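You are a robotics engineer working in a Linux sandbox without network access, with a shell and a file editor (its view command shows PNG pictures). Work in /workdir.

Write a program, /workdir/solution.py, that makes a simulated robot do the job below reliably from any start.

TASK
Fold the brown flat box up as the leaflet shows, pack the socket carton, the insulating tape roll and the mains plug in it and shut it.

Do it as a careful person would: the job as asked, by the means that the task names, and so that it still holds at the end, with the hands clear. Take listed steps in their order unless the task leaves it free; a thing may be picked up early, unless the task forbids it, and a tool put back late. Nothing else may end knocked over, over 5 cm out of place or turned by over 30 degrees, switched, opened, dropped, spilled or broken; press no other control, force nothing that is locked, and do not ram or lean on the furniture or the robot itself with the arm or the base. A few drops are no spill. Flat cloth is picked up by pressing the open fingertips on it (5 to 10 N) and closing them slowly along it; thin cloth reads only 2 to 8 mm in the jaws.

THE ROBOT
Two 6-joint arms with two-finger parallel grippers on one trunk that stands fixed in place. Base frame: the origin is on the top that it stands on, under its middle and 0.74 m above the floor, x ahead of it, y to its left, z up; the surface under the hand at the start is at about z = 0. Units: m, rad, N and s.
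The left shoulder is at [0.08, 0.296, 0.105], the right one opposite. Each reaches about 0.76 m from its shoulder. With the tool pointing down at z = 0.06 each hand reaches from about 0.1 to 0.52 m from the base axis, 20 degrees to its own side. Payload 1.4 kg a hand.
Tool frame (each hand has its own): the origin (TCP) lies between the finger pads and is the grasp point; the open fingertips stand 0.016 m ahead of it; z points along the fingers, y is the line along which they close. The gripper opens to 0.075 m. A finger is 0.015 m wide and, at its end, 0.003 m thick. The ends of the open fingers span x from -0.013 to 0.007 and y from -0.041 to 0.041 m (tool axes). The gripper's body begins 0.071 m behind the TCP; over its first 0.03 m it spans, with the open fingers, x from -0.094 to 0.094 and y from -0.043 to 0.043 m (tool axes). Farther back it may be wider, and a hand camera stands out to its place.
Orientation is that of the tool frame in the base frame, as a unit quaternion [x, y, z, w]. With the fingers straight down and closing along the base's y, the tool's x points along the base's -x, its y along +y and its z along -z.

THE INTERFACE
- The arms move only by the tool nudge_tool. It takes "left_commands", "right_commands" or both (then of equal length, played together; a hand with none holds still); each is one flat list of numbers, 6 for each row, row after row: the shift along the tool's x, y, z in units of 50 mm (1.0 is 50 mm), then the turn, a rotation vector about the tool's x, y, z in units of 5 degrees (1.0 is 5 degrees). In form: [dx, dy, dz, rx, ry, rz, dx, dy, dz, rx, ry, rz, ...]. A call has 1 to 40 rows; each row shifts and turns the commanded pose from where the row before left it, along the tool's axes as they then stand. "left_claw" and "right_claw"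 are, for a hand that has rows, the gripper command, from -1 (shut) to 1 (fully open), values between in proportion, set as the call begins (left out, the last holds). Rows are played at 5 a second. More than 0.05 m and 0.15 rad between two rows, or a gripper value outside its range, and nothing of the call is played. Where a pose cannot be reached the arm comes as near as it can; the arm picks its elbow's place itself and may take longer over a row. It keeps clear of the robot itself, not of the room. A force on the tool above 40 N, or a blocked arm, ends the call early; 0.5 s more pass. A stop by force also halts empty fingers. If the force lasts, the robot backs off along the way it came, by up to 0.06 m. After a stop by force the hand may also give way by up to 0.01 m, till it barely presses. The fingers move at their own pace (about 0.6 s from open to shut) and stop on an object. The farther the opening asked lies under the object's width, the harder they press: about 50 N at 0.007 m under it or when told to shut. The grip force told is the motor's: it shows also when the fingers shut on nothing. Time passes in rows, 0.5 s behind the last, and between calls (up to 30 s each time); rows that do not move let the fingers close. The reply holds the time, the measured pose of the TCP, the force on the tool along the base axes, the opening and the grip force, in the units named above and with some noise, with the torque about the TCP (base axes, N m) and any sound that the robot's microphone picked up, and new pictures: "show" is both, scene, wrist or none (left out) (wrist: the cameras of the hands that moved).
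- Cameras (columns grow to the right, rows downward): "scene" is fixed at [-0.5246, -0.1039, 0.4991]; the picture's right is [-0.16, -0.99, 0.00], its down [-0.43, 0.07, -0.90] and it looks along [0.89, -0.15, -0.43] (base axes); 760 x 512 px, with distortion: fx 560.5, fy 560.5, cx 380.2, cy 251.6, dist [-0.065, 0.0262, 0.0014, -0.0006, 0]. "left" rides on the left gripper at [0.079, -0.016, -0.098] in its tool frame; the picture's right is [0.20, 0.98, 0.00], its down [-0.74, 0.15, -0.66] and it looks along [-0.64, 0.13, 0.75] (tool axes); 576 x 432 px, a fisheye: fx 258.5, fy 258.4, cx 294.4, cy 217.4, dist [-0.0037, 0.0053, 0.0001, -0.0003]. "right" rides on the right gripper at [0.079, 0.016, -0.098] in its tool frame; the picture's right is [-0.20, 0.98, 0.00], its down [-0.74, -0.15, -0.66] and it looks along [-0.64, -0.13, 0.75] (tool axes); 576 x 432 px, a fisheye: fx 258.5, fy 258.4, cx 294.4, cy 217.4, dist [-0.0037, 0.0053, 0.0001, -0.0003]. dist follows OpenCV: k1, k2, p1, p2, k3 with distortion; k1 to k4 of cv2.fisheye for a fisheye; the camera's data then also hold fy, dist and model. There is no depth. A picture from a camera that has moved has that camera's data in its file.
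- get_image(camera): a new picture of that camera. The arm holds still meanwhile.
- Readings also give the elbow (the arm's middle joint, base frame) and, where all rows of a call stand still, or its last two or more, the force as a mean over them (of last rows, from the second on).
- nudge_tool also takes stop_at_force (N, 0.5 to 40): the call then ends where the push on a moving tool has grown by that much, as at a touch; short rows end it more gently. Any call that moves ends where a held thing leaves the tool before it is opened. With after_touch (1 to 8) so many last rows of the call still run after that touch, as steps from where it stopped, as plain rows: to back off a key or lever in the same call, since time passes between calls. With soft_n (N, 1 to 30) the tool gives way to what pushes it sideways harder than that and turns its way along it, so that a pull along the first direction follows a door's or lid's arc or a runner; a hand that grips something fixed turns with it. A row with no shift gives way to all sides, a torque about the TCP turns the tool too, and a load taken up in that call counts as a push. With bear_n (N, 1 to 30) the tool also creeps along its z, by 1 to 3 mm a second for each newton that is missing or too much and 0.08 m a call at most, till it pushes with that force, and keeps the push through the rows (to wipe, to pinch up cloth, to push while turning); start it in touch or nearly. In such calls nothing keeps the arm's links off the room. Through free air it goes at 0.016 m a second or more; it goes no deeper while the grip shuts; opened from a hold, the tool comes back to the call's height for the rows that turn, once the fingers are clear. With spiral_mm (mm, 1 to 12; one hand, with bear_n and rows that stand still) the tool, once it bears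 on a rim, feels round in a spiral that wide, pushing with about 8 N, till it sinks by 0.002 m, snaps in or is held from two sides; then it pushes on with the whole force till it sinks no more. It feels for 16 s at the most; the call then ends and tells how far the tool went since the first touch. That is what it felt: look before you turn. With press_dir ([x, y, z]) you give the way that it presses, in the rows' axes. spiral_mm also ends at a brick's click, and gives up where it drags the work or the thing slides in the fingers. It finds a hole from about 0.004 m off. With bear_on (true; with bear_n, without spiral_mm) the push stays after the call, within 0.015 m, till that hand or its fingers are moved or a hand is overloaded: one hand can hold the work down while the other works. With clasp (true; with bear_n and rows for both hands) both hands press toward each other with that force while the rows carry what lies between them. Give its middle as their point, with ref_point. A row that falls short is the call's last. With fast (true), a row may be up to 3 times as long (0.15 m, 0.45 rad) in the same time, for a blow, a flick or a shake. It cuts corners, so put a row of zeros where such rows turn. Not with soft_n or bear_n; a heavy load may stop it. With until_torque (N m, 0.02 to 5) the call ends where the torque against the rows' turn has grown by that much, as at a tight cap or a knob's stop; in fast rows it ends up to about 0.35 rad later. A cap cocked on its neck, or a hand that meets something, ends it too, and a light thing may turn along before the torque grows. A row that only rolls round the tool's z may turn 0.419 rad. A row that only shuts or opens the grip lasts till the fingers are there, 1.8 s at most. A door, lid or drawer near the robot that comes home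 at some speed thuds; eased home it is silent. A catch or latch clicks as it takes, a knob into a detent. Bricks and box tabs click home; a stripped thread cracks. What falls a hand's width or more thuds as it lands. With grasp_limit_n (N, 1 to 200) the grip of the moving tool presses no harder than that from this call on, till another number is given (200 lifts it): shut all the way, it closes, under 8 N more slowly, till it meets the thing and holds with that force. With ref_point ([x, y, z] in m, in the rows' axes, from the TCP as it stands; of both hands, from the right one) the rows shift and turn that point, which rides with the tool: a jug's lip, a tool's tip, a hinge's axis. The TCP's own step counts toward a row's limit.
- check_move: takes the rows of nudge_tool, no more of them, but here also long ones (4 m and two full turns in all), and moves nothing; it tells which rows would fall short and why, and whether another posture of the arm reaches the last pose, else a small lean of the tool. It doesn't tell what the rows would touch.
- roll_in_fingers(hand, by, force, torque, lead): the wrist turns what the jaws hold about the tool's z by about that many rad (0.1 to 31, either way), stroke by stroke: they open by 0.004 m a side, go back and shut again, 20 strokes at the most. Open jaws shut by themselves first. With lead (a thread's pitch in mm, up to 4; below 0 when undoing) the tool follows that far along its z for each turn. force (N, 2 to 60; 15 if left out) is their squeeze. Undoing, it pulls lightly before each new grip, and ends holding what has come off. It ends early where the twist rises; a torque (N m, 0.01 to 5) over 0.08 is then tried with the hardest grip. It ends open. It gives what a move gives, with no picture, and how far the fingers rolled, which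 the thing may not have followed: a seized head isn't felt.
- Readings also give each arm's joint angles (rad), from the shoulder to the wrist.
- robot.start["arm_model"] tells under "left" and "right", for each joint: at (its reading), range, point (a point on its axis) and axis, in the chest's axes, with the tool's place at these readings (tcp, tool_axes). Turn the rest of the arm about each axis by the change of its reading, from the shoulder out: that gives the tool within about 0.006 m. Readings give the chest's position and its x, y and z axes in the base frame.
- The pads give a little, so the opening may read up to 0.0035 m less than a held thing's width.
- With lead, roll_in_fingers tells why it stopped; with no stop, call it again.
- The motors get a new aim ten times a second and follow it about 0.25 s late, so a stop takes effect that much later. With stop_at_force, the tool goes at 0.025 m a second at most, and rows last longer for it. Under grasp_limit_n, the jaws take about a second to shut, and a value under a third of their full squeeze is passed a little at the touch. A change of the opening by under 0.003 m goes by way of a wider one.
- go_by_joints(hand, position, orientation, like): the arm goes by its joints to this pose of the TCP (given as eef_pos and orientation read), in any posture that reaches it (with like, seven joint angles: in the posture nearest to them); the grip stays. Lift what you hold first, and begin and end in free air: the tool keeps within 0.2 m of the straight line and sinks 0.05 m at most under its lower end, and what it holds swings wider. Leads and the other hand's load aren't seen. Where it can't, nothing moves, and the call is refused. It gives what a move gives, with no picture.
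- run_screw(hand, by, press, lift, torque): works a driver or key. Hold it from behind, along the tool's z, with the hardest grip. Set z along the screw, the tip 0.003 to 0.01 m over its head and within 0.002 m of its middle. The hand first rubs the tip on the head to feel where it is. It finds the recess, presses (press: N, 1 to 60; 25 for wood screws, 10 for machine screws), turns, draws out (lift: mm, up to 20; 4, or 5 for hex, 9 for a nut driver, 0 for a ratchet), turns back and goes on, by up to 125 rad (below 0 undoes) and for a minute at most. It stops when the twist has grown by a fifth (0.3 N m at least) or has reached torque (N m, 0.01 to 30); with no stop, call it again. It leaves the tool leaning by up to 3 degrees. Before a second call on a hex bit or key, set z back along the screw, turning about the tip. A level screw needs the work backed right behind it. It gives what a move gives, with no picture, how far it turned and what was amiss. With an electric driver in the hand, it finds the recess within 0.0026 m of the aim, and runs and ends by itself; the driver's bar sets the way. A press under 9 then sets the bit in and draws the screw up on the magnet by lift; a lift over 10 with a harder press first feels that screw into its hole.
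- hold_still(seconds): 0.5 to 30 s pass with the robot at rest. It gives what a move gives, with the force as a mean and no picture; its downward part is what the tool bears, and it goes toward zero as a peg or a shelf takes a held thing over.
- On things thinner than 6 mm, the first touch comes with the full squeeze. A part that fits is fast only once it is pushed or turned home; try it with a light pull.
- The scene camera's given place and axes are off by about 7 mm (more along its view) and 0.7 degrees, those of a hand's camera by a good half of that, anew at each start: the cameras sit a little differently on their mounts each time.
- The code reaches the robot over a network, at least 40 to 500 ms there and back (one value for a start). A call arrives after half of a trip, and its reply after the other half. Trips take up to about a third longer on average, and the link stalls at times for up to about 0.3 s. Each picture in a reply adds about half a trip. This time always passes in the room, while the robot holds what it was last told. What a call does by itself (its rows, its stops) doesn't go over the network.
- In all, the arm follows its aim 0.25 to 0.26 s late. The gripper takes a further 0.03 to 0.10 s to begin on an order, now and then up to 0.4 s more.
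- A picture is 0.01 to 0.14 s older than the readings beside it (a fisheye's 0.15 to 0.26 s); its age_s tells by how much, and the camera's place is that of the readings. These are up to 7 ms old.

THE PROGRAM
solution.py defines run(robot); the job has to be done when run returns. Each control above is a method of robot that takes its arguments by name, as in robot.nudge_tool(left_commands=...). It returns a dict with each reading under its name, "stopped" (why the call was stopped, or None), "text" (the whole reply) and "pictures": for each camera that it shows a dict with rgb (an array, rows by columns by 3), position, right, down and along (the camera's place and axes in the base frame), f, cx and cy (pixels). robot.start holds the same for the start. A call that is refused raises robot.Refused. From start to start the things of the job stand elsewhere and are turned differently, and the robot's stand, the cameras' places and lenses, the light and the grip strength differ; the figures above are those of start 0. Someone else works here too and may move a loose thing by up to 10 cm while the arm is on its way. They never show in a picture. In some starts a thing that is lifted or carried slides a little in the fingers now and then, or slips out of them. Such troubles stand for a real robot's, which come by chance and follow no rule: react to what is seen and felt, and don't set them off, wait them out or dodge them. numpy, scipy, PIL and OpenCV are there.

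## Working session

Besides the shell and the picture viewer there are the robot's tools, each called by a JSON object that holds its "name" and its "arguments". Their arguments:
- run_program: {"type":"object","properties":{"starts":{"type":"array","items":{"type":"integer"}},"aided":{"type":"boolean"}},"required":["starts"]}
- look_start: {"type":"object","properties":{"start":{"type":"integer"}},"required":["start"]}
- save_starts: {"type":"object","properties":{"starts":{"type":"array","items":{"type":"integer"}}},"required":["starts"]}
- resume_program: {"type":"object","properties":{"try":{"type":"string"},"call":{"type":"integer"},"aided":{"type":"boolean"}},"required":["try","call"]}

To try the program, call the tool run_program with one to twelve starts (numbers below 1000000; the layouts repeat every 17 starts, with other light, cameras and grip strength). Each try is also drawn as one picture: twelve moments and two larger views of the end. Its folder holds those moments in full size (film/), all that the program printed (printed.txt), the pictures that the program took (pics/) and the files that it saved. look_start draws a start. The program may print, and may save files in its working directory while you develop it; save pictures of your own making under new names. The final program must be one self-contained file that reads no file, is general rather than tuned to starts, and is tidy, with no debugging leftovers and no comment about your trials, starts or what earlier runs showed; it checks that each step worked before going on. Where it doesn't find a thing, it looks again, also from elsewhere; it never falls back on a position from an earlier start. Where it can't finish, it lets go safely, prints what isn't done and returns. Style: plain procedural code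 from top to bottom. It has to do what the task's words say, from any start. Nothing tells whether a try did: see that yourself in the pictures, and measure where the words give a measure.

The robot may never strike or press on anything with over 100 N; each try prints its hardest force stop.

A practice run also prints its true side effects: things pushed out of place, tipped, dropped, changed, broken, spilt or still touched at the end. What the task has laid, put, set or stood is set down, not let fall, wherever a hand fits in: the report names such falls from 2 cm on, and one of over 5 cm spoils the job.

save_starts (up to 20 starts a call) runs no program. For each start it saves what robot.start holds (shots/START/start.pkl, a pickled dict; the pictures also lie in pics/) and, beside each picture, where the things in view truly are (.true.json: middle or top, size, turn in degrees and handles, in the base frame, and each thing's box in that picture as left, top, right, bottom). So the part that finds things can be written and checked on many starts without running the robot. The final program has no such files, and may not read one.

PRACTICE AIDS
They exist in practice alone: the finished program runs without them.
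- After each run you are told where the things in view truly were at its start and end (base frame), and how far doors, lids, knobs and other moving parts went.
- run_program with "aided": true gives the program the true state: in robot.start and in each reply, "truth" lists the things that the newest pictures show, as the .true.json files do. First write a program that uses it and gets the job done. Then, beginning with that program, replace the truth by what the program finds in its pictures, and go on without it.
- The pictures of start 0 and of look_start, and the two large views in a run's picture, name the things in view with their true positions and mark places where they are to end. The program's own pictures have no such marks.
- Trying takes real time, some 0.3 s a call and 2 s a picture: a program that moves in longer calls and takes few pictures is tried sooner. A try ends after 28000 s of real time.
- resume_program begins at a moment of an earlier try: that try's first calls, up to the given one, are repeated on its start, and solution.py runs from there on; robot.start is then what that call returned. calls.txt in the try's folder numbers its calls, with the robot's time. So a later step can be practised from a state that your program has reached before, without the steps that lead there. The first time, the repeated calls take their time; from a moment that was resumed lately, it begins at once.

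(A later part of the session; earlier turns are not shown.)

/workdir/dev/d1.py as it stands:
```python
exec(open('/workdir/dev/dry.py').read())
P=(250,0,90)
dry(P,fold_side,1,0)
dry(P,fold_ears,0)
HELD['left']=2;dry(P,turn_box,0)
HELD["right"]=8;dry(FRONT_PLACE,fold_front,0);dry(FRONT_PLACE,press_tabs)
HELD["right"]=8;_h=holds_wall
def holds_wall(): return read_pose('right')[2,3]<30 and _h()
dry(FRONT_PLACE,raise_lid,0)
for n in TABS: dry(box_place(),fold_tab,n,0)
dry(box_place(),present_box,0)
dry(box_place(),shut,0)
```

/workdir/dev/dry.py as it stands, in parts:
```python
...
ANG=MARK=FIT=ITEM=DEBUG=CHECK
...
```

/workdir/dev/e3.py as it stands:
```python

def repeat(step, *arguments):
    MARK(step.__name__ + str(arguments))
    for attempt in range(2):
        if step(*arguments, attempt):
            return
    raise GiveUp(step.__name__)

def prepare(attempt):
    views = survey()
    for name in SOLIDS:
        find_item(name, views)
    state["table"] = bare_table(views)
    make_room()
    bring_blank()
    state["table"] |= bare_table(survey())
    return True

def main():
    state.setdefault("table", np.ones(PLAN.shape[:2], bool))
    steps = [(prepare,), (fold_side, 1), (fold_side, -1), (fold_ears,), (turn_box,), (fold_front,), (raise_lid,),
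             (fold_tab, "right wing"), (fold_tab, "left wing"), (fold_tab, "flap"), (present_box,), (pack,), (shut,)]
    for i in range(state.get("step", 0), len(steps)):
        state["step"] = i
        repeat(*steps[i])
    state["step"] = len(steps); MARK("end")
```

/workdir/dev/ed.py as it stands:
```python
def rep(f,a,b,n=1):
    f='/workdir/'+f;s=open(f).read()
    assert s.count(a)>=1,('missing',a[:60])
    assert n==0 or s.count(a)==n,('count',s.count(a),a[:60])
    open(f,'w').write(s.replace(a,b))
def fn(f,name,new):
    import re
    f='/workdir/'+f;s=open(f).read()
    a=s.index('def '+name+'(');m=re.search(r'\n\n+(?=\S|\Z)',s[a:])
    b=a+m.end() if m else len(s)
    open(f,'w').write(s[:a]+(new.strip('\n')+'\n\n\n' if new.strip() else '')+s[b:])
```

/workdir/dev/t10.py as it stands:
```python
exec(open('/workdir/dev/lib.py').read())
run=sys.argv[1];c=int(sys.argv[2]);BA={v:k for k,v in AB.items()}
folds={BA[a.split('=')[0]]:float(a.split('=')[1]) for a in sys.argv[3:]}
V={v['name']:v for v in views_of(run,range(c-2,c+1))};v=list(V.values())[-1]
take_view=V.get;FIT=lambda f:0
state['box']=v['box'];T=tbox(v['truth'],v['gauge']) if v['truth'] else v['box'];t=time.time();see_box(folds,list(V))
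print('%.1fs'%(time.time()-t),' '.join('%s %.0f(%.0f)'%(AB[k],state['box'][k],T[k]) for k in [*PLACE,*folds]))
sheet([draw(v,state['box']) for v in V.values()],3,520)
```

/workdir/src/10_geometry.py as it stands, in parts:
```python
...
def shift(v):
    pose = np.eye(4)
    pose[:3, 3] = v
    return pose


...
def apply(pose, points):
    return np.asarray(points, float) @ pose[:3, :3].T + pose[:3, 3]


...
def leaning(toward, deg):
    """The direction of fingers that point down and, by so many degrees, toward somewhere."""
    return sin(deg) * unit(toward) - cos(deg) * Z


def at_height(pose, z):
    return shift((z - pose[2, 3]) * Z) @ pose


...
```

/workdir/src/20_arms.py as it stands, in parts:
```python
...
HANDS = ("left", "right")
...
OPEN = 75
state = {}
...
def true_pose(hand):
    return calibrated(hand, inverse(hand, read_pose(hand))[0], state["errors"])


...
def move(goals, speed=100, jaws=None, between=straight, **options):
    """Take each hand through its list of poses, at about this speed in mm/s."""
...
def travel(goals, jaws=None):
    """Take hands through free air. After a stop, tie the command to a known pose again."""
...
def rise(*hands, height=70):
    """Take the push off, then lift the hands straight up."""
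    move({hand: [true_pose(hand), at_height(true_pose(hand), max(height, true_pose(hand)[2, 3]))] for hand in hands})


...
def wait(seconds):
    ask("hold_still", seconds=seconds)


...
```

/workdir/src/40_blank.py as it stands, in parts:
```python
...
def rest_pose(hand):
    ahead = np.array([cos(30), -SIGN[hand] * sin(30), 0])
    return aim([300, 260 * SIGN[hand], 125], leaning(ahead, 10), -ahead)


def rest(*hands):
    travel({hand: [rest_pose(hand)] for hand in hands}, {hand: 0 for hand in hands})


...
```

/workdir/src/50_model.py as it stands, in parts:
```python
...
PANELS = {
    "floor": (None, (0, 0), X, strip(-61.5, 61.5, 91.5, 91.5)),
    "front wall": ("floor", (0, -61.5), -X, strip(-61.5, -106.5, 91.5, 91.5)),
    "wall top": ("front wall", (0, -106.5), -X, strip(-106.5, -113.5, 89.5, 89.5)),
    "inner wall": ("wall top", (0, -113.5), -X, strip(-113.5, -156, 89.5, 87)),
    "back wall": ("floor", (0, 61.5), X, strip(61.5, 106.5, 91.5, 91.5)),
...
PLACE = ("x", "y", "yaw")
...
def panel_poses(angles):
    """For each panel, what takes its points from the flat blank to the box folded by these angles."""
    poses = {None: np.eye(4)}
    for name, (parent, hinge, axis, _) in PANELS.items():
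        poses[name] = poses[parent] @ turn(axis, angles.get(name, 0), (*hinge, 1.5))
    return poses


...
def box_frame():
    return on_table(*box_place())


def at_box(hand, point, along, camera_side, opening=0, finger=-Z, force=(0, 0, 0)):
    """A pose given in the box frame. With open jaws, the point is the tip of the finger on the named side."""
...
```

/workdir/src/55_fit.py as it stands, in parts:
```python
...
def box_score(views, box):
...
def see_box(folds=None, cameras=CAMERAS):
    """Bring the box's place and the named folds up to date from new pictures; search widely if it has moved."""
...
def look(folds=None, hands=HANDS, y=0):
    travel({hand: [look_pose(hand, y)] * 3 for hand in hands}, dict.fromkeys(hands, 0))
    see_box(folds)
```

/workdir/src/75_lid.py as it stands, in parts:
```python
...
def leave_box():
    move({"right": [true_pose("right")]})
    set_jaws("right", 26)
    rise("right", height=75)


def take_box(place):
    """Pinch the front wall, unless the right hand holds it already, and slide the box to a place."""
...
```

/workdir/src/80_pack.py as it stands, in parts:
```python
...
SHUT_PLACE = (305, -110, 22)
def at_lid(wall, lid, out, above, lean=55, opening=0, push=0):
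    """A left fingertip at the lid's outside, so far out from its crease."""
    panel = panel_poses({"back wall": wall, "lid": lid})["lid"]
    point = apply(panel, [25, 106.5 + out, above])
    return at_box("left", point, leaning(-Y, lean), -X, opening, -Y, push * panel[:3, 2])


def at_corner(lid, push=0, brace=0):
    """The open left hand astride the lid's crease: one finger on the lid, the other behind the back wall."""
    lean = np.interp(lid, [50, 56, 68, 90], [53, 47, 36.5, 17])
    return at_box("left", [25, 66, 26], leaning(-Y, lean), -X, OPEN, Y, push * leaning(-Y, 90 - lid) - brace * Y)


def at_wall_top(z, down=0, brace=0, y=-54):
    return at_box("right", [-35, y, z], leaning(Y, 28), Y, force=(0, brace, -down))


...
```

```bash
cd /workdir && ./lg 060 | tail -75; grep -n "def shut1" -A75 dev/steps.py | head -110; cat dev/lib.py
```

```text
  item 325 mains plug [300. -14. 179.] 0.89 err [ 8.5  0.2 -0.3]
  item 329 socket carton [216.5 338.  141. ] 0.56 err [ 0.7  1.2 -0.3]
carry socket carton left [217.7 337.    5.5] [ 0.2 -0.1 -1. ] [301.6 -61.4   8.5] 34
  held 33.0
   ~ 332 socket carton [0.216, 0.342, 0.013] -> [0.309, -0.054, 0.067] 1
   ~ 333 socket carton [0.309, -0.054, 0.067] -> [0.308, -0.053, 0.016] 1
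333 put l[-52 0 9.9] F[1 -0 1] o33.0 |   
  item 337 socket carton [302.  -60.5  -2. ] 0.65 err [  0.1  -0.2 178.7]
  item 341 tape roll [ 513. -603.    9.] 0.56 err [ -0.2  -5.  -80.3]
carry tape roll right [ 513.3 -603.2    7.9] [ 0.5 -0.3 -0.8] [301.3  42.   10.9] 57
  held 55.9
   ~ 344 insulating tape roll [0.526, -0.589, 0.009] -> [0.309, 0.043, 0.056] 1
   ~ 345 insulating tape roll [0.309, 0.043, 0.056] -> [0.307, 0.046, 0.012] 
345 put r[52 1 13.5] F[-1 0 2] o55.9 | bw=17 off [-11.   3.   1.] 
  item 349 tape roll [301.  43.  21.] 0.52 err [ -0.1   4.3 172.7]
354 fit [299.6  -5.1  89.5] err [ 1.1  0.2 -0.8] 
  item 356 mains plug [296.  -4. 174.] 0.86 err [ 8.4  2.1 -1.3]
  item 356 socket carton [301.  -61.5  -2. ] 0.75 err [  1.1  -5.2 177.7]
  item 356 tape roll [301.5  36.5  25. ] 0.56 err [  0.4  -2.2 176.7]
MARK shut() 356 t 798.2
360 grip r[-20 -57 17.1] F[-0 -1 2] o8.8 |   
   ~ 361 brown flat box [0.305, 0.002, 0.002] -> [0.316, -0.099, 0.003] 1
   ~ 361 socket carton [0.307, -0.049, 0.016] -> [0.269, -0.121, 0.017] 1
   ~ 361 insulating tape roll [0.307, 0.046, 0.012] -> [0.356, -0.084, 0.014] 1
   ~ 361 mains plug [0.293, 0.001, 0.013] -> [0.309, -0.089, 0.014] 1
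361 slid r[-20 -58 17.7] F[4 1 3] o8.8 |  off [2. 3. 1.] tilt 1
368 under l[23 208 6.4] F[-5 2 2] o0.1 r[-40 -58 45.0] F[1 1 16] o0.2 |   
369 (30, 0) l[22 187 72.4] F[3 0 -4] o0.1 r[-40 -57 45.0] F[1 -0 16] o0.2 | bw=31  
370 (60, 3) l[22 127 115.5] F[-1 3 -2] o0.1 r[-40 -56 45.1] F[1 -2 16] o0.2 | bw=58 lid=4  
371 (70, 3) l[23 125 86.9] F[0 1 3] o75.0 r[-41 -56 45.0] F[1 -2 15] o0.2 | bw=68 lid=6  
372 (88, 10) l[22 78 81.5] F[-1 3 2] o75.0 r[-41 -55 45.3] F[0 -4 16] o0.2 | bw=90  
373 (90, 25) l[23 60 77.5] F[-1 6 2] o75.0 r[-40 -55 45.4] F[2 -3 16] o0.2 | lid=22  
374 (90, 40) l[23 46 69.6] F[0 2 3] o74.8 r[-41 -56 45.1] F[0 -1 15] o0.2 | lid=36  
375 (90, 56) l[23 38 59.1] F[-2 6 3] o74.9 r[-40 -56 44.8] F[5 -2 16] o0.2 | lid=50  
381 fit [ 310.8 -108.5   21.9] err [ 1.5 -0.1 -0.4] lid=67(66) fl=70(71)
MARK swung 381 t 842.6
382 (67, 72) l[23 35 44.4] F[-2 1 1] o74.8 r[14 -61 76.6] F[5 -8 -1] o0.2 | lid=69  
383 (67, 88) l[23 35 43.6] F[2 -2 3] o74.7 r[13 -55 70.2] F[-5 1 -2] o0.2 | lid=72 fl=75  
384 (68, 104) l[21 37 44.2] F[-1 5 3] o74.6 r[13 -49 69.0] F[2 -10 2] o0.2 | bw=86 lid=76 fl=80  
385 (72, 106) l[21 37 46.3] F[-3 9 2] o74.6 r[13 -48 68.4] F[-1 -7 4] o0.2 |   
386 (78, 104) l[21 39 48.6] F[-0 8 7] o74.6 r[14 -48 67.7] F[-0 -11 7] o0.2 |   
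387 off l[23 34 39.7] F[-1 2 5] o75.1 | bw=90 lid=81 fl=58  
388 down l[23 36 38.3] F[-1 5 12] o74.8 | lid=86 fl=28  
398 fit [ 308.8 -108.5   21.9] err [-1.5 -0.1  0.6] lid=38(52) bw=62(52) fl=54(33)
402 grip r[-21 -56 15.0] F[0 -1 0] o8.6 | Rb=88 bw=51 lid=51 fl=33  
403 slid r[-20 -58 15.6] F[2 1 -0] o8.6 |   
410 under l[22 209 5.8] F[-5 3 0] o0.0 r[-40 -57 45.3] F[2 1 16] o0.0 | wt=84  
411 (30, 0) l[23 186 72.1] F[-0 1 -2] o0.0 r[-40 -57 45.4] F[1 -0 17] o0.0 |   
412 (60, 3) l[22 125 117.3] F[-3 3 -2] o0.0 r[-40 -56 45.7] F[0 -3 17] o0.0 |   
413 (70, 3) l[25 123 87.9] F[1 0 1] o75.0 r[-40 -56 45.7] F[1 -2 16] o0.0 |   
414 (88, 10) l[25 77 80.2] F[-3 7 1] o75.0 r[-40 -54 45.9] F[0 -4 16] o0.0 | bw=58 lid=54  
415 (90, 25) l[26 61 73.8] F[-3 5 0] o75.0 r[-40 -54 45.9] F[1 -2 16] o0.0 | bw=63 lid=62  
416 (90, 40) l[26 46 74.4] F[1 2 4] o74.8 r[-40 -55 45.6] F[-1 -1 16] o0.0 | Rb=92 bw=80 lid=54  
417 (90, 56) l[25 36 73.4] F[-1 10 10] o74.7 r[-40 -56 45.6] F[1 1 16] o0.0 | bw=91  
423 fit [ 314.4 -115.3   18.8] err [ 5.2  1.1 -0.5] lid=69(75) fl=43(33)
MARK swung 423 t 944.6
424 (69, 72) l[21 41 33.2] F[-1 2 1] o74.8 r[13 -62 70.8] F[1 -3 -0] o0.0 | Rb=89? lid=81 off [-5. -1.  0.] 
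425 (69, 88) l[21 40 34.1] F[-1 1 0] o74.8 r[12 -52 66.1] F[3 -4 2] o0.0 |  off [-5. -1.  0.] 
426 (70, 104) l[21 38 36.0] F[-4 7 -2] o74.8 r[11 -41 67.7] F[2 -4 1] o0.0 | bw=86 lid=84 off [-7.  3.  1.] 
427 (72, 106) l[21 38 35.7] F[4 -3 -0] o74.8 r[12 -41 65.1] F[3 -8 0] o0.0 |  off [-7.  4.  0.] 
428 (78, 104) l[22 38 34.6] F[-2 8 -0] o74.8 r[12 -41 57.8] F[-1 -2 3] o0.0 | lid=89 fl=29 off [-7.  5.  0.] 
429 off l[23 36 34.3] F[-2 4 4] o74.8 | bw=90 lid=86 fl=22 off [-7.  5.  0.] 
430 down l[23 38 37.0] F[-2 7 11] o74.7 | fl=10 off [-7.  5.  0.] 
440 fit [ 307.1 -113.2   18.6] err [-1.1 -0.8  0.3] lid=37(52) bw=60(52) fl=49(28)
Traceback (most recent call last):
  File "solution.py", line 1538, in run
    main()
    ~~~~^^
  File "solution.py", line 1567, in main
    repeat(*steps[i])
    ~~~~~~^^^^^^^^^^^
  File "solution.py", line 1549, in repeat
    raise GiveUp(step.__name__)
<run_path>.GiveUp: shut

171:def shut1():
172-    hand, holder = "left", "right"
173-    travel({hand: [lidtip(0, 0, 55, 70, 165)]}, {hand: 0})
174-    shove((310, -90, 25))
175-    move({holder: [fgrip(14)]}); set_jaws(holder, 30); rise(holder)
176-    hold = lambda z, f=0, g=0: at_box(holder, [-35, -54, z], leaning(Y, 28), Y, force=(0, g, -f))
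177-    travel({holder: [hold(75)], hand: [lidtip(0, 0, 55, 50, 150)]}, {holder: 0}); snap("right")
178-    move({holder: [hold(52), hold(50, 5), hold(50, 20)]}, 60); ang("hold", holder); snap("right")
179-    move({hand: [lidtip(0, 0, 55, 8, 140), lidtip(0, 0, 55, 8, 100)]}); ang("under", hand)
180-    for bw, lid, lean, r, push, g, o in ((30, 0, 55, 98, 1, 1, 0), (60, 3, 55, 85, 1, 3, 0), (70, 3, 55, 75, 1, 3, 75), (88, 10, 55, 62, 4, 6, 75), (90, 25, 52, 60, 5, 5, 75), (90, 40, 50, 60, 5, 3, 75), (90, 56, 47, 59, 5, 1, 75)):
181-        move({hand: [lidtip(bw, lid, lean, -1, r, push, o)], holder: [hold(50, 20, g)]}, 60, {hand: o}); ang(str((bw, lid)), hand, holder)
182-    move({holder: [hold(52), shift(state["frame"][:3, :3] @ [0, -60, 10]) @ hold(52)]}, 60); ang("alone", hand)
183-    travel({holder: [at_box(holder, [-10, -105, 55], leaning(Y, 0), -X)]}); snap(); ang("ready", hand); tframe()
184-    mark("shut1")
185-
186-def corner(lid, push=0, block=0):
187-    lean = np.interp(lid, [50, 56, 68, 90], [53, 47, 36.5, 17])
188-    return at_box("left", [25, 66, 26], leaning(-Y, lean), -X, 75, Y, push * leaning(-Y, 90 - lid) - block * Y)
189-
190-def tuck(lid, flap, lift=-2, push=0, r=25):
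191-    P = panel_poses({"back wall": 89, "lid": lid, "flap": flap})["flap"]
192-    return at_box("right", apply(P, [15, 220 + r, lift]), leaning(Y, 55) + 0.45 * X, -X, force=push * P[:3, 2])
193-
194-def shut2():
195-    hand, holder = "left", "right"
196-    move({hand: [corner(66, 6)], holder: [tuck(65, 90, -50)]}, 60); ang("66", hand)
197-    a = now("lid")
198-    for lid, fl, f in ((a, 72, 0), (a, 88, 3), (a + 1, 104, 6), (72, 106, 6), (78, 104, 6)):
199-        move({hand: [corner(lid + 66 - a, 6, f * 0.7)], holder: [tuck(lid, fl, -2, f)]}, 40); ang(str((lid, fl)), hand, holder)
200-    snap(); mark("shut2")
201-    move({holder: [tuck(77, 100), tuck(77, 90, -40)], hand: [corner(80, 7)]}); ang("off", hand)
202-    move({hand: [corner(92, 12)]}, 40); ang("down", hand)
203-    wait(25)
204-    move({hand: [corner(90), shift(state["frame"][:3, :3] @ [0, 30, 70]) @ corner(90)]}, 40); ang("rel", hand)
205-    wait(20); snap(); ang("seen")
206-
207-
import glob,pickle,sys,json,time,os
from PIL import Image
for f in sorted(glob.glob('/workdir/src/[1-8]*.py')): exec(compile(open(f).read(),f,'exec'))
np.set_printoptions(precision=2,suppress=True,linewidth=200)
def DEBUG(*a): print(*a)
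state.update({"errors":unpack_errors(np.zeros(42)),"command":{h:np.eye(4) for h in HANDS}})
def rundir(run): return glob.glob('/workdir/runs/%s*'%run)[0] if not os.path.isdir('/workdir/runs/%s'%run) else '/workdir/runs/%s'%run
def views_of(run,calls=None):
    run=rundir(run);out=[]
    with open(run+'/views.pkl','rb') as f:
        while True:
            try: out.append(pickle.load(f))
            except EOFError: break
    files=sorted(glob.glob(run+'/pics/*.png'),key=lambda p:int(os.path.basename(p).split('_')[0]))
    for v in out[::-1]:
        v['file']=files.pop() if v['call'] else '%s/pics/000_%s.png'%(run,v['name'])
        assert v['name'] in os.path.basename(v['file'])
    out=[v for v in out if calls is None or v['call'] in calls]
    for v in out:
        v['raw']=np.array(Image.open(v['file']).convert('RGB'))
        v['rgb']=cv2.GaussianBlur(v['raw'].astype(np.float32),(0,0),0.7); v.update(card_maps(v['rgb']))
    return out
def load_state(run,name):
    st,tr,n=pickle.load(open(rundir(run)+'/'+name+'.pkl','rb'));state.update(st);return tr
def tplace(tr):
    b=tr['brown flat box'];return np.array([1000*b['centre'][0],1000*b['centre'][1],b['yaw']])
def save(im,n='a'): Image.fromarray(np.asarray(im).astype(np.uint8)).save(f'/workdir/v/{n}.png')
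def sheet(ims,cols=3,w=None,n='a'):
    w=w or 1500//cols;h=max(int(i.shape[0]*w/i.shape[1]) for i in ims)
    out=np.zeros((h*-(-len(ims)//cols),w*cols,3),np.uint8)
    for k,i in enumerate(ims):
        i=cv2.resize(np.ascontiguousarray(i).astype(np.uint8),(w,int(i.shape[0]*w/i.shape[1])),interpolation=cv2.INTER_AREA if w<i.shape[1] else cv2.INTER_CUBIC)
        out[k//cols*h:k//cols*h+i.shape[0],k%cols*w:k%cols*w+w]=i
    save(out,n)

TN={n:"brown flat box "+{"left wing":"left lid wing","right wing":"right lid wing","flap":"lid flap"}.get(n,n) for n in PANELS if n!="floor"}
AB={"left side": "Ls", "right side": "Rs", "left front ear": "Lf", "right front ear": "Rf", "left back ear": "Lb", "right back ear": "Rb","front wall": "fw", "wall top": "wt", "inner wall": "iw", "back wall": "bw", "lid": "lid", "left wing": "Lw", "right wing": "Rw", "flap": "fl","x":"x","y":"y","yaw":"yaw"}
def tbox(tr,G=np.eye(4)):
    F=G@on_table(*tplace(tr))
    return dict(zip(PLACE,(*F[:2,3],heading(F[:3,0]))),**{n:tr[t]['now'] if t in tr else 0 for n,t in TN.items()})
def draw(v,box,col=(255,255,0),im=None):
    im=v['raw'].copy() if im is None else im
    poses=on_table(box['x'],box['y'],box['yaw'])@np.array(list(panel_poses(box).values())[1:])
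    for P,r in zip(poses,RINGS): cv2.polylines(im,[np.round(8*project(v,apply(P,r[1]))).astype(np.int32)],True,col,1,cv2.LINE_AA,3)
    return im
```

```bash
cd /workdir && for n in 044 045 046 047; do echo == $n; tail -25 runs/${n}_start2/log.txt | cut -c1-220; done; ls runs/060_start0 runs/060_start0/film
```

```text
== 044
276 shoved r[-18 -58 13.3] F[-1 -1 10] o8.6 | Ls=89 Rs=89 Lf=90? Rf=90 Lb=88 Rb=88 fw=90 wt=84 iw=97 bw=6 Lw=86? Rw=86 fl=104 ([0.313, -0.088, 0.002], 24.0, 0)
282 hold r[-40 -62 44.6] F[0 1 19] o0.0 |  ([0.315, -0.088, 0.002], 24.0, 1)
284 under l[25 208 7.8] F[-1 3 1] o0.0 |  
MARK shut0 284 t 592.8
285 (30, 0) l[24 187 72.2] F[5 -1 -4] o0.0 r[-40 -60 44.5] F[3 -1 19] o0.0 | bw=30 lid=2 ([0.315, -0.088, 0.002], 24.0, 0)
286 (60, 3) l[24 133 124.2] F[-0 4 -2] o0.0 r[-40 -59 45.0] F[2 -4 19] o0.0 | bw=56 lid=5 ([0.315, -0.088, 0.003], 24.0, 1)
287 (88, 10) l[24 56 138.8] F[-3 6 -2] o0.0 r[-41 -58 45.0] F[-1 -3 17] o0.0 | bw=88 lid=7 ([0.315, -0.088, 0.002], 23.0, 0)
288 (90, 25) l[24 25 132.8] F[-1 5 -0] o0.0 r[-40 -59 44.9] F[3 -2 20] o0.0 | Rb=90 bw=91 lid=22 
289 (90, 40) l[24 3 120.2] F[-1 6 2] o0.0 r[-40 -59 44.7] F[1 -1 17] o0.0 | lid=38 ([0.315, -0.088, 0.002], 23.0, 1)
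290 (90, 50) l[24 -9 108.5] F[-3 9 -1] o0.0 r[-40 -59 44.6] F[1 0 18] o0.0 | lid=48 
291 (90, 60) l[24 -19 95.6] F[-1 3 0] o0.0 r[-40 -61 44.5] F[-0 -0 15] o0.0 | lid=59 
292 (90, 70) l[24 -27 78.6] F[-1 4 2] o0.0 r[-40 -61 44.5] F[1 0 17] o0.0 | lid=71 
293 alone l[24 -27 78.6] F[-0 2 1] o0.0 |  ([0.315, -0.088, 0.002], 23.0, 0)
MARK shut1 293 t 606.8
294 80 l[25 -31 56.4] F[-2 7 -0] o0.0 | lid=85 Lw=87 
295 90 l[26 -31 42.0] F[2 -1 8] o0.0 | lid=93 Rw=88 
296 90 l[24 -31 39.1] F[-2 8 12] o0.0 |  
297 90 l[23 -29 31.7] F[-1 7 24] o0.0 |  
MARK shut2 300 t 613.2
301 rel l[24 -29 78.4] F[1 3 -4] o0.0 | Lb=89 bw=85 lid=78 
305 seen |  ([0.316, -0.088, 0.002], 23.0, 0)
== 045
277 (60, 3) l[24 126 114.4] F[-1 4 -2] o0.1 r[-38 -57 46.4] F[4 -2 16] o0.1 | bw=57 lid=4 ([0.313, -0.088, 0.003], 24.0, 1)
278 (70, 3) l[24 122 86.6] F[2 2 4] o75.0 r[-38 -57 46.4] F[2 -4 16] o0.1 | bw=68 lid=6 ([0.313, -0.088, 0.002], 24.0, 1)
279 (88, 10) l[23 77 81.5] F[-2 8 1] o75.1 r[-38 -55 46.6] F[3 -4 16] o0.1 | Lb=90 bw=90 ([0.313, -0.088, 0.002], 24.0, 0)
280 (90, 25) l[23 59 76.8] F[1 1 -1] o75.1 r[-39 -55 46.4] F[-3 -3 16] o0.1 | Rb=90 lid=23 
281 (90, 40) l[23 46 69.0] F[-1 5 1] o75.1 r[-38 -56 46.1] F[3 0 16] o0.1 | lid=37 
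282 (90, 56) l[23 38 60.0] F[-1 5 2] o75.1 r[-38 -57 46.0] F[1 -1 17] o0.1 | lid=49 
283 alone l[23 38 60.0] F[-1 4 4] o75.1 |  
287 ready l[23 38 59.8] F[-1 4 3] o75.1 |  
MARK shut1 287 t 573.6
288 -90 20 2 l[26 33 49.6] F[-1 3 2] o75.1 r[-12 -89 57.1] F[0 -0 1] o0.1 | lid=60 ([0.315, -0.091, 0.002], 23.0, 0)
289 -90 20 3 l[26 33 49.9] F[-0 -2 2] o75.1 r[-11 -89 55.2] F[-3 0 -1] o0.1 |  
290 -75 19 3 l[26 35 50.0] F[1 -1 2] o75.1 r[-9 -76 55.1] F[-3 -1 -0] o0.1 |  
291 -65 19 3 l[25 37 50.7] F[2 -1 2] o75.1 r[-9 -70 53.6] F[-0 0 0] o0.1 | fl=80 
292 -56 18 8 l[25 36 50.9] F[1 0 3] o75.1 r[-9 -62 52.1] F[-3 -1 -1] o0.1 | lid=58 fl=85 
293 -47 19 11 l[25 37 52.5] F[0 2 2] o75.1 r[-9 -50 53.0] F[4 -3 0] o0.1 | lid=55 fl=96 
294 -47 19 13 l[25 37 52.3] F[1 2 3] o75.1 r[-10 -50 53.0] F[1 -3 -0] o0.1 |  
295 -47 20 15 l[25 37 52.5] F[2 2 7] o75.1 r[-10 -48 52.9] F[-7 -4 -5] o0.1 | fl=98 
MARK shut2 298 t 581.0
299 in 33 16 l[25 23 59.1] F[-4 11 7] o75.1 r[-10 -48 52.8] F[-1 -3 -3] o0.1 | lid=52 fl=129 ([0.324, -0.11, 0.002], 23.0, 0)
300 in 46 20 l[25 21 56.8] F[2 3 11] o75.1 r[-10 -50 51.4] F[-3 -2 -5] o0.1 | fl=127 
301 in 58 23 l[25 20 55.0] F[1 3 12] o75.1 r[-10 -50 52.3] F[-3 -3 -6] o0.1 |  
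305 off l[29 25 39.4] F[-1 2 5] o75.1 | lid=71 fl=74 ([0.324, -0.108, 0.002], 23.0, 0)
306 down l[28 29 37.3] F[-1 10 10] o75.1 | lid=84 Lw=87 fl=39 
308 rel l[24 38 83.1] F[2 -3 -1] o75.1 | bw=85 lid=78 fl=64 ([0.324, -0.11, 0.002], 23.0, 0)
312 seen |  
== 046
   ? right [ 15. -97.  96.] unreachable [ 0.03  0.72  1.25  1.68  0.71 -0.62]
   ! 288 [('right hand out of reach, approached as far as the arm can', 'row 8 (row 8: joint 4 at its end (1 is at the shoulder); short by 0.005 m and 0.105 rad)')]
288 66 l[24 33 47.9] F[-1 3 2] o75.1 | Ls=89? Rs=89 Lf=90? Rf=90 Lb=90 Rb=90 fw=89 wt=83 iw=96 bw=90 lid=66 Lw=86? Rw=87 fl=72 ([0.314, -0.089, 0.002], 24.0, 0)
289 (66.3, 72) l[27 39 36.2] F[-1 2 2] o75.1 r[16 -61 78.6] F[-3 1 1] o0.1 | lid=77 fl=68 ([0.314, -0.088, 0.002], 24.0, 0)
290 (66.3, 88) l[28 38 35.8] F[0 1 2] o75.1 r[15 -51 72.2] F[0 -2 1] o0.1 | fl=66 
291 (67.3, 104) l[26 38 35.9] F[-1 3 1] o75.1 r[15 -35 72.6] F[4 -3 0] o0.1 |  ([0.314, -0.088, 0.002], 23.0, 0)
292 (72, 106) l[26 35 35.0] F[-1 4 3] o75.1 r[17 -34 67.3] F[4 -4 1] o0.1 | lid=81 fl=57 ([0.316, -0.091, 0.002], 23.0, 0)
293 (78, 104) l[27 32 35.6] F[-3 10 3] o75.1 r[17 -35 59.4] F[-7 5 1] o0.1 | lid=83 fl=48 ([0.318, -0.095, 0.002], 23.0, 0)
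MARK shut2 296 t 581.2
   ? right [ 15. -94.  60.] unreachable [ 0.03  0.74  1.35  1.54  0.71 -0.62]
297 off l[27 32 34.1] F[-1 3 6] o75.1 | lid=85 fl=37 
298 down l[27 34 35.7] F[-1 7 14] o75.1 | lid=86 fl=21 
300 rel l[23 67 87.5] F[-3 3 -4] o75.1 | Lb=88 bw=57 lid=55 Lw=87 fl=29 
304 seen | Rb=88 ([0.322, -0.124, 0.002], 19.0, 0)
== 047
288 66 l[27 34 47.4] F[1 -2 4] o75.1 | Ls=89 Rs=89 Lf=90 Rf=90? Lb=90 Rb=90? fw=89 wt=83 iw=96 bw=91 lid=67 Lw=87 Rw=87 fl=72 ([0.314, -0.089, 0.002], 23.0, 0)
289 (66.7, 72) l[26 34 47.0] F[-1 2 2] o75.1 r[16 -60 76.9] F[1 -1 -0] o0.0 |  
290 (66.7, 88) l[25 35 46.2] F[1 1 2] o75.1 r[15 -55 71.0] F[-3 1 0] o0.0 | lid=70 fl=83 ([0.314, -0.088, 0.002], 23.0, 0)
291 (67.7, 104) l[24 36 45.4] F[-4 10 2] o75.0 r[15 -47 67.3] F[0 -5 0] o0.0 | bw=88 lid=72 fl=104 ([0.313, -0.087, 0.002], 23.0, 0)
292 (72, 106) l[24 35 44.4] F[2 2 2] o75.0 r[14 -46 60.3] F[-1 -3 -0] o0.0 | lid=75 fl=110 
293 (78, 104) l[24 34 40.0] F[-3 9 1] o75.1 r[15 -46 49.4] F[-1 -3 3] o0.0 | lid=83 fl=105 ([0.312, -0.084, 0.002], 21.0, 0)
MARK shut2 296 t 581.7
297 off l[25 34 33.6] F[0 2 2] o75.1 | lid=91 fl=88 ([0.313, -0.085, 0.002], 21.0, 0)
298 down l[25 34 30.8] F[1 4 10] o75.1 | Lb=94 bw=91 
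300 rel l[24 60 102.9] F[1 -4 0] o75.1 | Lb=89 bw=87 lid=94 fl=86 
304 seen |  
runs/060_start0:
calls.txt
film
film.png
log.txt
m291.pkl
m305.pkl
m314.pkl
m356.pkl
m381.pkl
m423.pkl
pics
printed.txt
solution.py
views.pkl

runs/060_start0/film:
00_433s.png
01_482s.png
02_509s.png
03_594s.png
04_703s.png
05_725s.png
06_764s.png
07_843s.png
08_897s.png
09_945s.png
10_1003s.png
11_1006s.png
```

```bash
cd /workdir/dev && python3 - <<'E'
from ed import *
fn('src/80_pack.py','at_flap','''
def at_flap(lid, flap, before, push=0):
    """The right fingertips before the flap's outside."""
    panel = panel_poses({"back wall": 90, "lid": lid, "flap": flap})["flap"]
    return at_box("right", apply(panel, [15, 248, -before]), leaning(Y, 55) + 0.45 * X, -X, force=push * panel[:3, 2])
''')
fn('src/80_pack.py','swing_lid','''
def swing_lid():
    """With the box held down by its front wall, bring the lid over till its wings enter the box."""
    rest_wall, rest_lid = state["box"]["back wall"], state["box"]["lid"]
    stages = [(30, 0, 98, 55, 0, 1, 1), (60, 3, 85, 55, 0, 1, 3), (70, 3, 75, 55, OPEN, 1, 3), (88, 10, 62, 55, OPEN, 4, 6),
              (90, 25, 60, 52, OPEN, 5, 5), (90, 40, 60, 50, OPEN, 5, 3), (90, 54, 59, 48, OPEN, 5, 1)]
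    way_in = [at_lid(0, 0, 160, 150), at_lid(0, 0, 160, 50), at_lid(0, 0, 140, 8), at_lid(0, 0, 100, 8)]
    if rest_lid > 22:
        stages = [(wall, min(rest_lid, 54), 60, 52, OPEN, push, 3) for wall, push in ((rest_wall, 0), (80, 2), (90, 3))]
        way_in = [shift(z * Z) @ at_lid(*stages[0][:3], -25, 52, OPEN) for z in (70, 0)]
    travel({"right": [at_wall_top(78)], "left": way_in[:1]}, {"right": 0, "left": stages[0][4]})
    move({"right": [at_wall_top(52), at_wall_top(50, 5), at_wall_top(50, 20)]}, 60)
    move({"left": way_in[1:]})
    ANG("under", *HANDS)
    for wall, lid, out, lean, opening, push, brace in stages:
        move({"left": [at_lid(wall, lid, out, -1, lean, opening, push)], "right": [at_wall_top(50, 20, brace)]},
             60, {"left": opening})
        ANG(str((wall, lid)), *HANDS)
    move({"right": [at_wall_top(52), at_wall_top(62, y=-114)]}, 60)
    travel({"right": [at_box("right", [-10, -105, 55], -Z, -X)]})
''')
fn('src/80_pack.py','tuck_flap','''
def tuck_flap(attempt):
    """Bend the flap in and lower the lid a little; tell whether the flap then hangs behind the front wall."""
    move({"left": [at_corner(53, 5 - min(attempt, 1) * 3)], "right": [at_flap(60, 100, 50)]}, 60)
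    state["box"].update({"back wall": 90, "lid": 53})
    see_box({"lid": 25, "flap": 40})
    start = state["box"]["lid"]
    move({"right": [at_flap(start, state["box"]["flap"], before) for before in (15, 2)]}, 60)
    ANG("touch", *HANDS)
    for lid, flap, down, push in ((start + 2, 90, 3, 3), (60, 108, 3, 6), (66, 110, 5, 6), (73, 106, 6, 6)):
        move({"left": [at_corner(lid, down, 0.7 * push)], "right": [at_flap(lid, flap, 2, push)]}, 40)
        ANG(str((round(lid), flap)), *HANDS)
    move({"left": [at_corner(77, 6, 4), at_corner(77, 6), at_corner(76, 6)],
          "right": [at_flap(73, 104, 2, 5), at_flap(72, 98, 2), at_flap(68, 100, 45)]}, 60)
    ANG("off", "left")
    state["box"].update(lid=78, flap=85)
    see_box({"lid": 15, "flap": 30})
    return state["box"]["lid"] + state["box"]["flap"] > 164
''')
fn('src/80_pack.py','shut','''
def shut(attempt):
    """Swing the lid over, tuck its flap in, and hold it down a while so that its creases set."""
    travel({"left": [at_height(rest_pose("left"), 140)]})
    take_box(SHUT_PLACE)
    leave_box()
    swing_lid()
    if any(map(tuck_flap, range(4))):
        move({"left": [at_corner(92, 12)]}, 40)
        ANG("down", "left")
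        wait(25)
        move({"left": [at_corner(90)]}, 40)
        state["box"].update(lid=88, flap=90)
    move({"left": [shift(box_frame()[:3, :3] @ [0, 40, 80]) @ true_pose("left")]}, 40)
    rise("right", height=110)
    rest("right")
    wait(10)
    look({"back wall": 50, "lid": 50, "flap": 50})
    return state["box"]["back wall"] + state["box"]["lid"] > 172
''')
fn('src/55_fit.py','fit_box','''
def variants(box, name, change, spans):
    """The box with one value changed; also with the next panel keeping its direction, if that is being fitted too."""
    changed = {**box, name: box[name] + change}
    followers = [child for child in spans if child in PANELS and PANELS[child][0] == name and
                 PANELS[child][2] @ PANELS[name][2]]
    boxes = [changed] + [{**changed, child: box[child] - change} for child in followers]
    return [box for box in boxes if all(-5 < box[key] < 125 for key in spans if key in PANELS)]


def fit_box(views, box, spans):
    """Fit the box's place and the named folds to the pictures; spans tells how far each may be off."""
    best = box_score(views, box)
    for share, count in ((1, 8), (0.5, 6), (0.15, 3), (0.05, 2)):
        for name, span in spans.items():
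            reach = max(span * share, 0.6 if name in PLACE else 2)
            steps = count if name in PLACE else max(count // 2, int(reach / 3.5))
            for trial in [v for change in np.linspace(-reach, reach, 2 * steps) for v in variants(box, name, change, spans)]:
                score = box_score(views, trial)
                if score > best + 0.3 * abs(trial[name] - box[name]):
                    best, box = score, trial
    return dict(box)
''')
E
cd /workdir; python3 dev/d1.py | tail -12; python3 dev/t10.py 060 398 bw=50 lid=50 fl=50
```

```text
fold_tab ('left wing', 0) [ 300. -140.   28.]
   fold_tab:77 lbase=97@1 of 25
   t 22
fold_tab ('flap', 0) [ 305. -170.   -3.]
   t 19
present_box (0,) [ 305. -170.   -3.]
   look:106/present_box:12 gap=30@3 of 8
   t 11
shut (0,) [295. -10.  90.]
   swing_lid:73/shut:109 lbase=97@4 of 16
   look:106/shut:120 gap=23@11 of 14
   t 82
2.3s x 309(310) y -109(-108) yaw 22(21) bw 53(52) lid 49(52) fl 41(33)
```

```bash
cd /workdir && ./mk dev/e3.py runs/060_start0/m356.pkl
```

```text
(no output)
```

{"name": "resume_program", "arguments": {"try": "060_start0", "call": 356, "aided": true}}

```text
start 0: the program ran to its end; ended at 904 s after 45 calls; force stops 0; side effects: none; picture: runs/061_start0/film.png
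truly, at the start (base frame, m): brown flat box middle [0.294, -0.321, 0.002], turned -137.0 degrees; socket carton middle [0.055, -0.102, 0.013], turned 111.0 degrees; brown flat box inside top [0.295, -0.322, 0.003], turned -137.0 degrees; insulating tape roll middle [0.526, -0.588, 0.009], turned 90.0 degrees; mains plug middle [0.586, -0.346, 0.01], turned 153.0 degrees; brown flat box left back ear middle [0.435, -0.304, 0.002], turned to 0.0 degrees (shut 90.0, open 0.0); brown flat box left side middle [0.378, -0.243, 0.002], turned to 0.0 degrees (shut 90.0, open 0.0); brown flat box back wall middle [0.352, -0.382, 0.002], turned to -0.0 degrees (shut 90.0, open 0.0); brown flat box left lid wing middle [0.483, -0.372, 0.002], turned to 0.0 degrees (shut 90.0, open 0.0); brown flat box left front ear middle [0.319, -0.18, 0.002], turned to -0.0 degrees (shut 90.0, open 0.0); brown flat box lid middle [0.405, -0.44, 0.002], turned to -0.0 degrees (shut 90.0, open 0.0); brown flat box front wall middle [0.237, -0.259, 0.002], turned to -0.0 degrees (shut 90.0, open 0.0); brown flat box wall top middle [0.219, -0.24, 0.002], turned to -0.0 degrees (shut 90.0, open 0.0); brown flat box lid flap middle [0.456, -0.495, 0.002], turned to 0.0 degrees (shut 90.0, open 0.0); brown flat box right back ear middle [0.268, -0.46, 0.002], turned to 0.0 degrees (shut 90.0, open 0.0); brown flat box inner wall middle [0.202, -0.221, 0.002], turned to 0.0 degrees (shut 90.0, open 0.0)
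truly, at the end (base frame, m): brown flat box middle [0.317, -0.102, 0.002], turned 23.0 degrees; brown flat box left lid wing middle [0.234, -0.132, 0.029], turned to 87.6 degrees (shut 90.0, open 0.0); brown flat box left side middle [0.232, -0.138, 0.024], turned to 89.6 degrees (shut 90.0, open 0.0); brown flat box lid middle [0.314, -0.095, 0.046], turned to 93.4 degrees (shut 90.0, open 0.0); brown flat box wall top middle [0.34, -0.156, 0.047], turned to 84.3 degrees (shut 90.0, open 0.0); brown flat box back wall middle [0.292, -0.044, 0.024], turned to 87.2 degrees (shut 90.0, open 0.0); brown flat box lid flap middle [0.336, -0.148, 0.027], turned to 86.2 degrees (shut 90.0, open 0.0); brown flat box left back ear middle [0.233, -0.074, 0.024], turned to 89.4 degrees (shut 90.0, open 0.0); brown flat box inner wall middle [0.338, -0.152, 0.025], turned to 94.7 degrees (shut 90.0, open 0.0); brown flat box front wall middle [0.341, -0.159, 0.024], turned to 89.4 degrees (shut 90.0, open 0.0); brown flat box right side middle [0.401, -0.066, 0.024], turned to 89.7 degrees (shut 90.0, open 0.0); leaflet middle [0.646, -0.142, 0.133], turned -54.0 degrees
truly, parts that move: brown flat box left back ear turns from 90 (shut) to 0 (open) degrees: 0 at the start, 0 to 92 on the way, 89.4 at the end; brown flat box left side turns from 90 (shut) to 0 (open) degrees: 0 at the start, 0 to 89.6 on the way, 89.6 at the end; brown flat box back wall turns from 90 (shut) to 0 (open) degrees: -0 at the start, -0 to 90.7 on the way, 87.2 at the end; brown flat box left lid wing turns from 90 (shut) to 0 (open) degrees: 0 at the start, 0 to 87.6 on the way, 87.6 at the end; brown flat box left front ear turns from 90 (shut) to 0 (open) degrees: -0 at the start, -0 to 89.6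 on the way, 89.6 at the end; brown flat box lid turns from 90 (shut) to 0 (open) degrees: -0 at the start, -0.8 to 93.4 on the way, 93.4 at the end; brown flat box front wall turns from 90 (shut) to 0 (open) degrees: -0 at the start, -0 to 90.6 on the way, 89.4 at the end; brown flat box wall top turns from 90 (shut) to 0 (open) degrees: -0 at the start, -0 to 85.7 on the way, 84.3 at the end
```

```bash
cd /workdir && ./lg
```

```text
== 061_start0
MARK shut() 356 t 799.7
360 grip r[-20 -57 16.0] F[-1 2 1] o8.5 | Ls=89 Rs=89 Lf=90? Rf=90? Lb=89 Rb=91 fw=90 wt=85 iw=96 bw=17 Lw=86? Rw=86 fl=71  
   ~ 361 brown flat box [0.305, 0.002, 0.002] -> [0.316, -0.099, 0.003] 1
   ~ 361 socket carton [0.307, -0.049, 0.016] -> [0.269, -0.122, 0.017] 1
   ~ 361 insulating tape roll [0.307, 0.046, 0.012] -> [0.357, -0.084, 0.013] 1
   ~ 361 mains plug [0.294, 0.001, 0.013] -> [0.309, -0.09, 0.014] 1
361 slid r[-20 -58 16.8] F[6 3 3] o8.5 |  off [2. 3. 1.] tilt 1
368 under l[23 208 6.5] F[1 1 5] o0.2 r[-40 -58 44.9] F[1 1 16] o0.0 |   
369 (30, 0) l[24 188 72.0] F[1 -0 -3] o0.2 r[-40 -57 45.0] F[1 -0 16] o0.0 | bw=31  
370 (60, 3) l[22 128 114.9] F[-2 3 -4] o0.2 r[-40 -56 45.3] F[2 -2 16] o0.0 | bw=58 lid=4  
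371 (70, 3) l[24 124 87.1] F[2 1 2] o75.0 r[-40 -56 45.3] F[2 -3 16] o0.0 | bw=68 lid=6  
372 (88, 10) l[24 78 82.3] F[3 -1 1] o75.0 r[-41 -54 45.5] F[-3 -2 16] o0.0 | bw=90  
373 (90, 25) l[24 60 77.6] F[-1 5 2] o75.0 r[-40 -55 45.2] F[1 -2 17] o0.0 | lid=22  
374 (90, 40) l[24 46 70.0] F[-1 7 2] o74.9 r[-40 -55 45.2] F[3 -0 17] o0.0 | lid=36  
375 (90, 54) l[25 39 60.1] F[-0 5 8] o75.0 r[-40 -57 45.2] F[3 -1 16] o0.0 | lid=48  
381 fit [ 310.9 -107.7   22.6] err [ 1.6  0.7 -0.6] lid=50(49) fl=67(71)
382 touch l[21 39 56.7] F[0 0 3] o75.0 r[15 -52 110.5] F[1 -2 2] o0.0 |   
383 (52, 90) l[26 41 55.9] F[0 -1 0] o75.0 r[14 -46 98.7] F[-1 -1 2] o0.0 | lid=50 fl=88  
384 (60, 108) l[24 39 53.2] F[-2 5 -0] o75.0 r[14 -40 80.4] F[-0 -4 2] o0.0 | lid=56 fl=114  
385 (66, 110) l[24 37 50.1] F[-2 8 1] o74.9 r[13 -40 69.0] F[0 -3 0] o0.0 | lid=63 fl=121  
386 (73, 106) l[24 36 44.1] F[-0 4 4] o74.9 r[13 -43 54.6] F[1 -4 -0] o0.0 | lid=73  
387 off l[24 35 36.3] F[-0 2 3] o74.7 | lid=83 fl=96  
390 fit [ 310.4 -107.9   21.8] err [ 1.1  0.5 -0.5] lid=83(83) fl=115(96)
391 down l[25 38 31.6] F[-2 7 10] o74.5 | Lb=92 lid=93 Lw=88 fl=88  
401 fit [ 308.4 -110.6   21.9] err [-1.9 -1.2 -0.4] bw=86(87) lid=94(93) fl=86(86)
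MARK end 401 t 903.6
```

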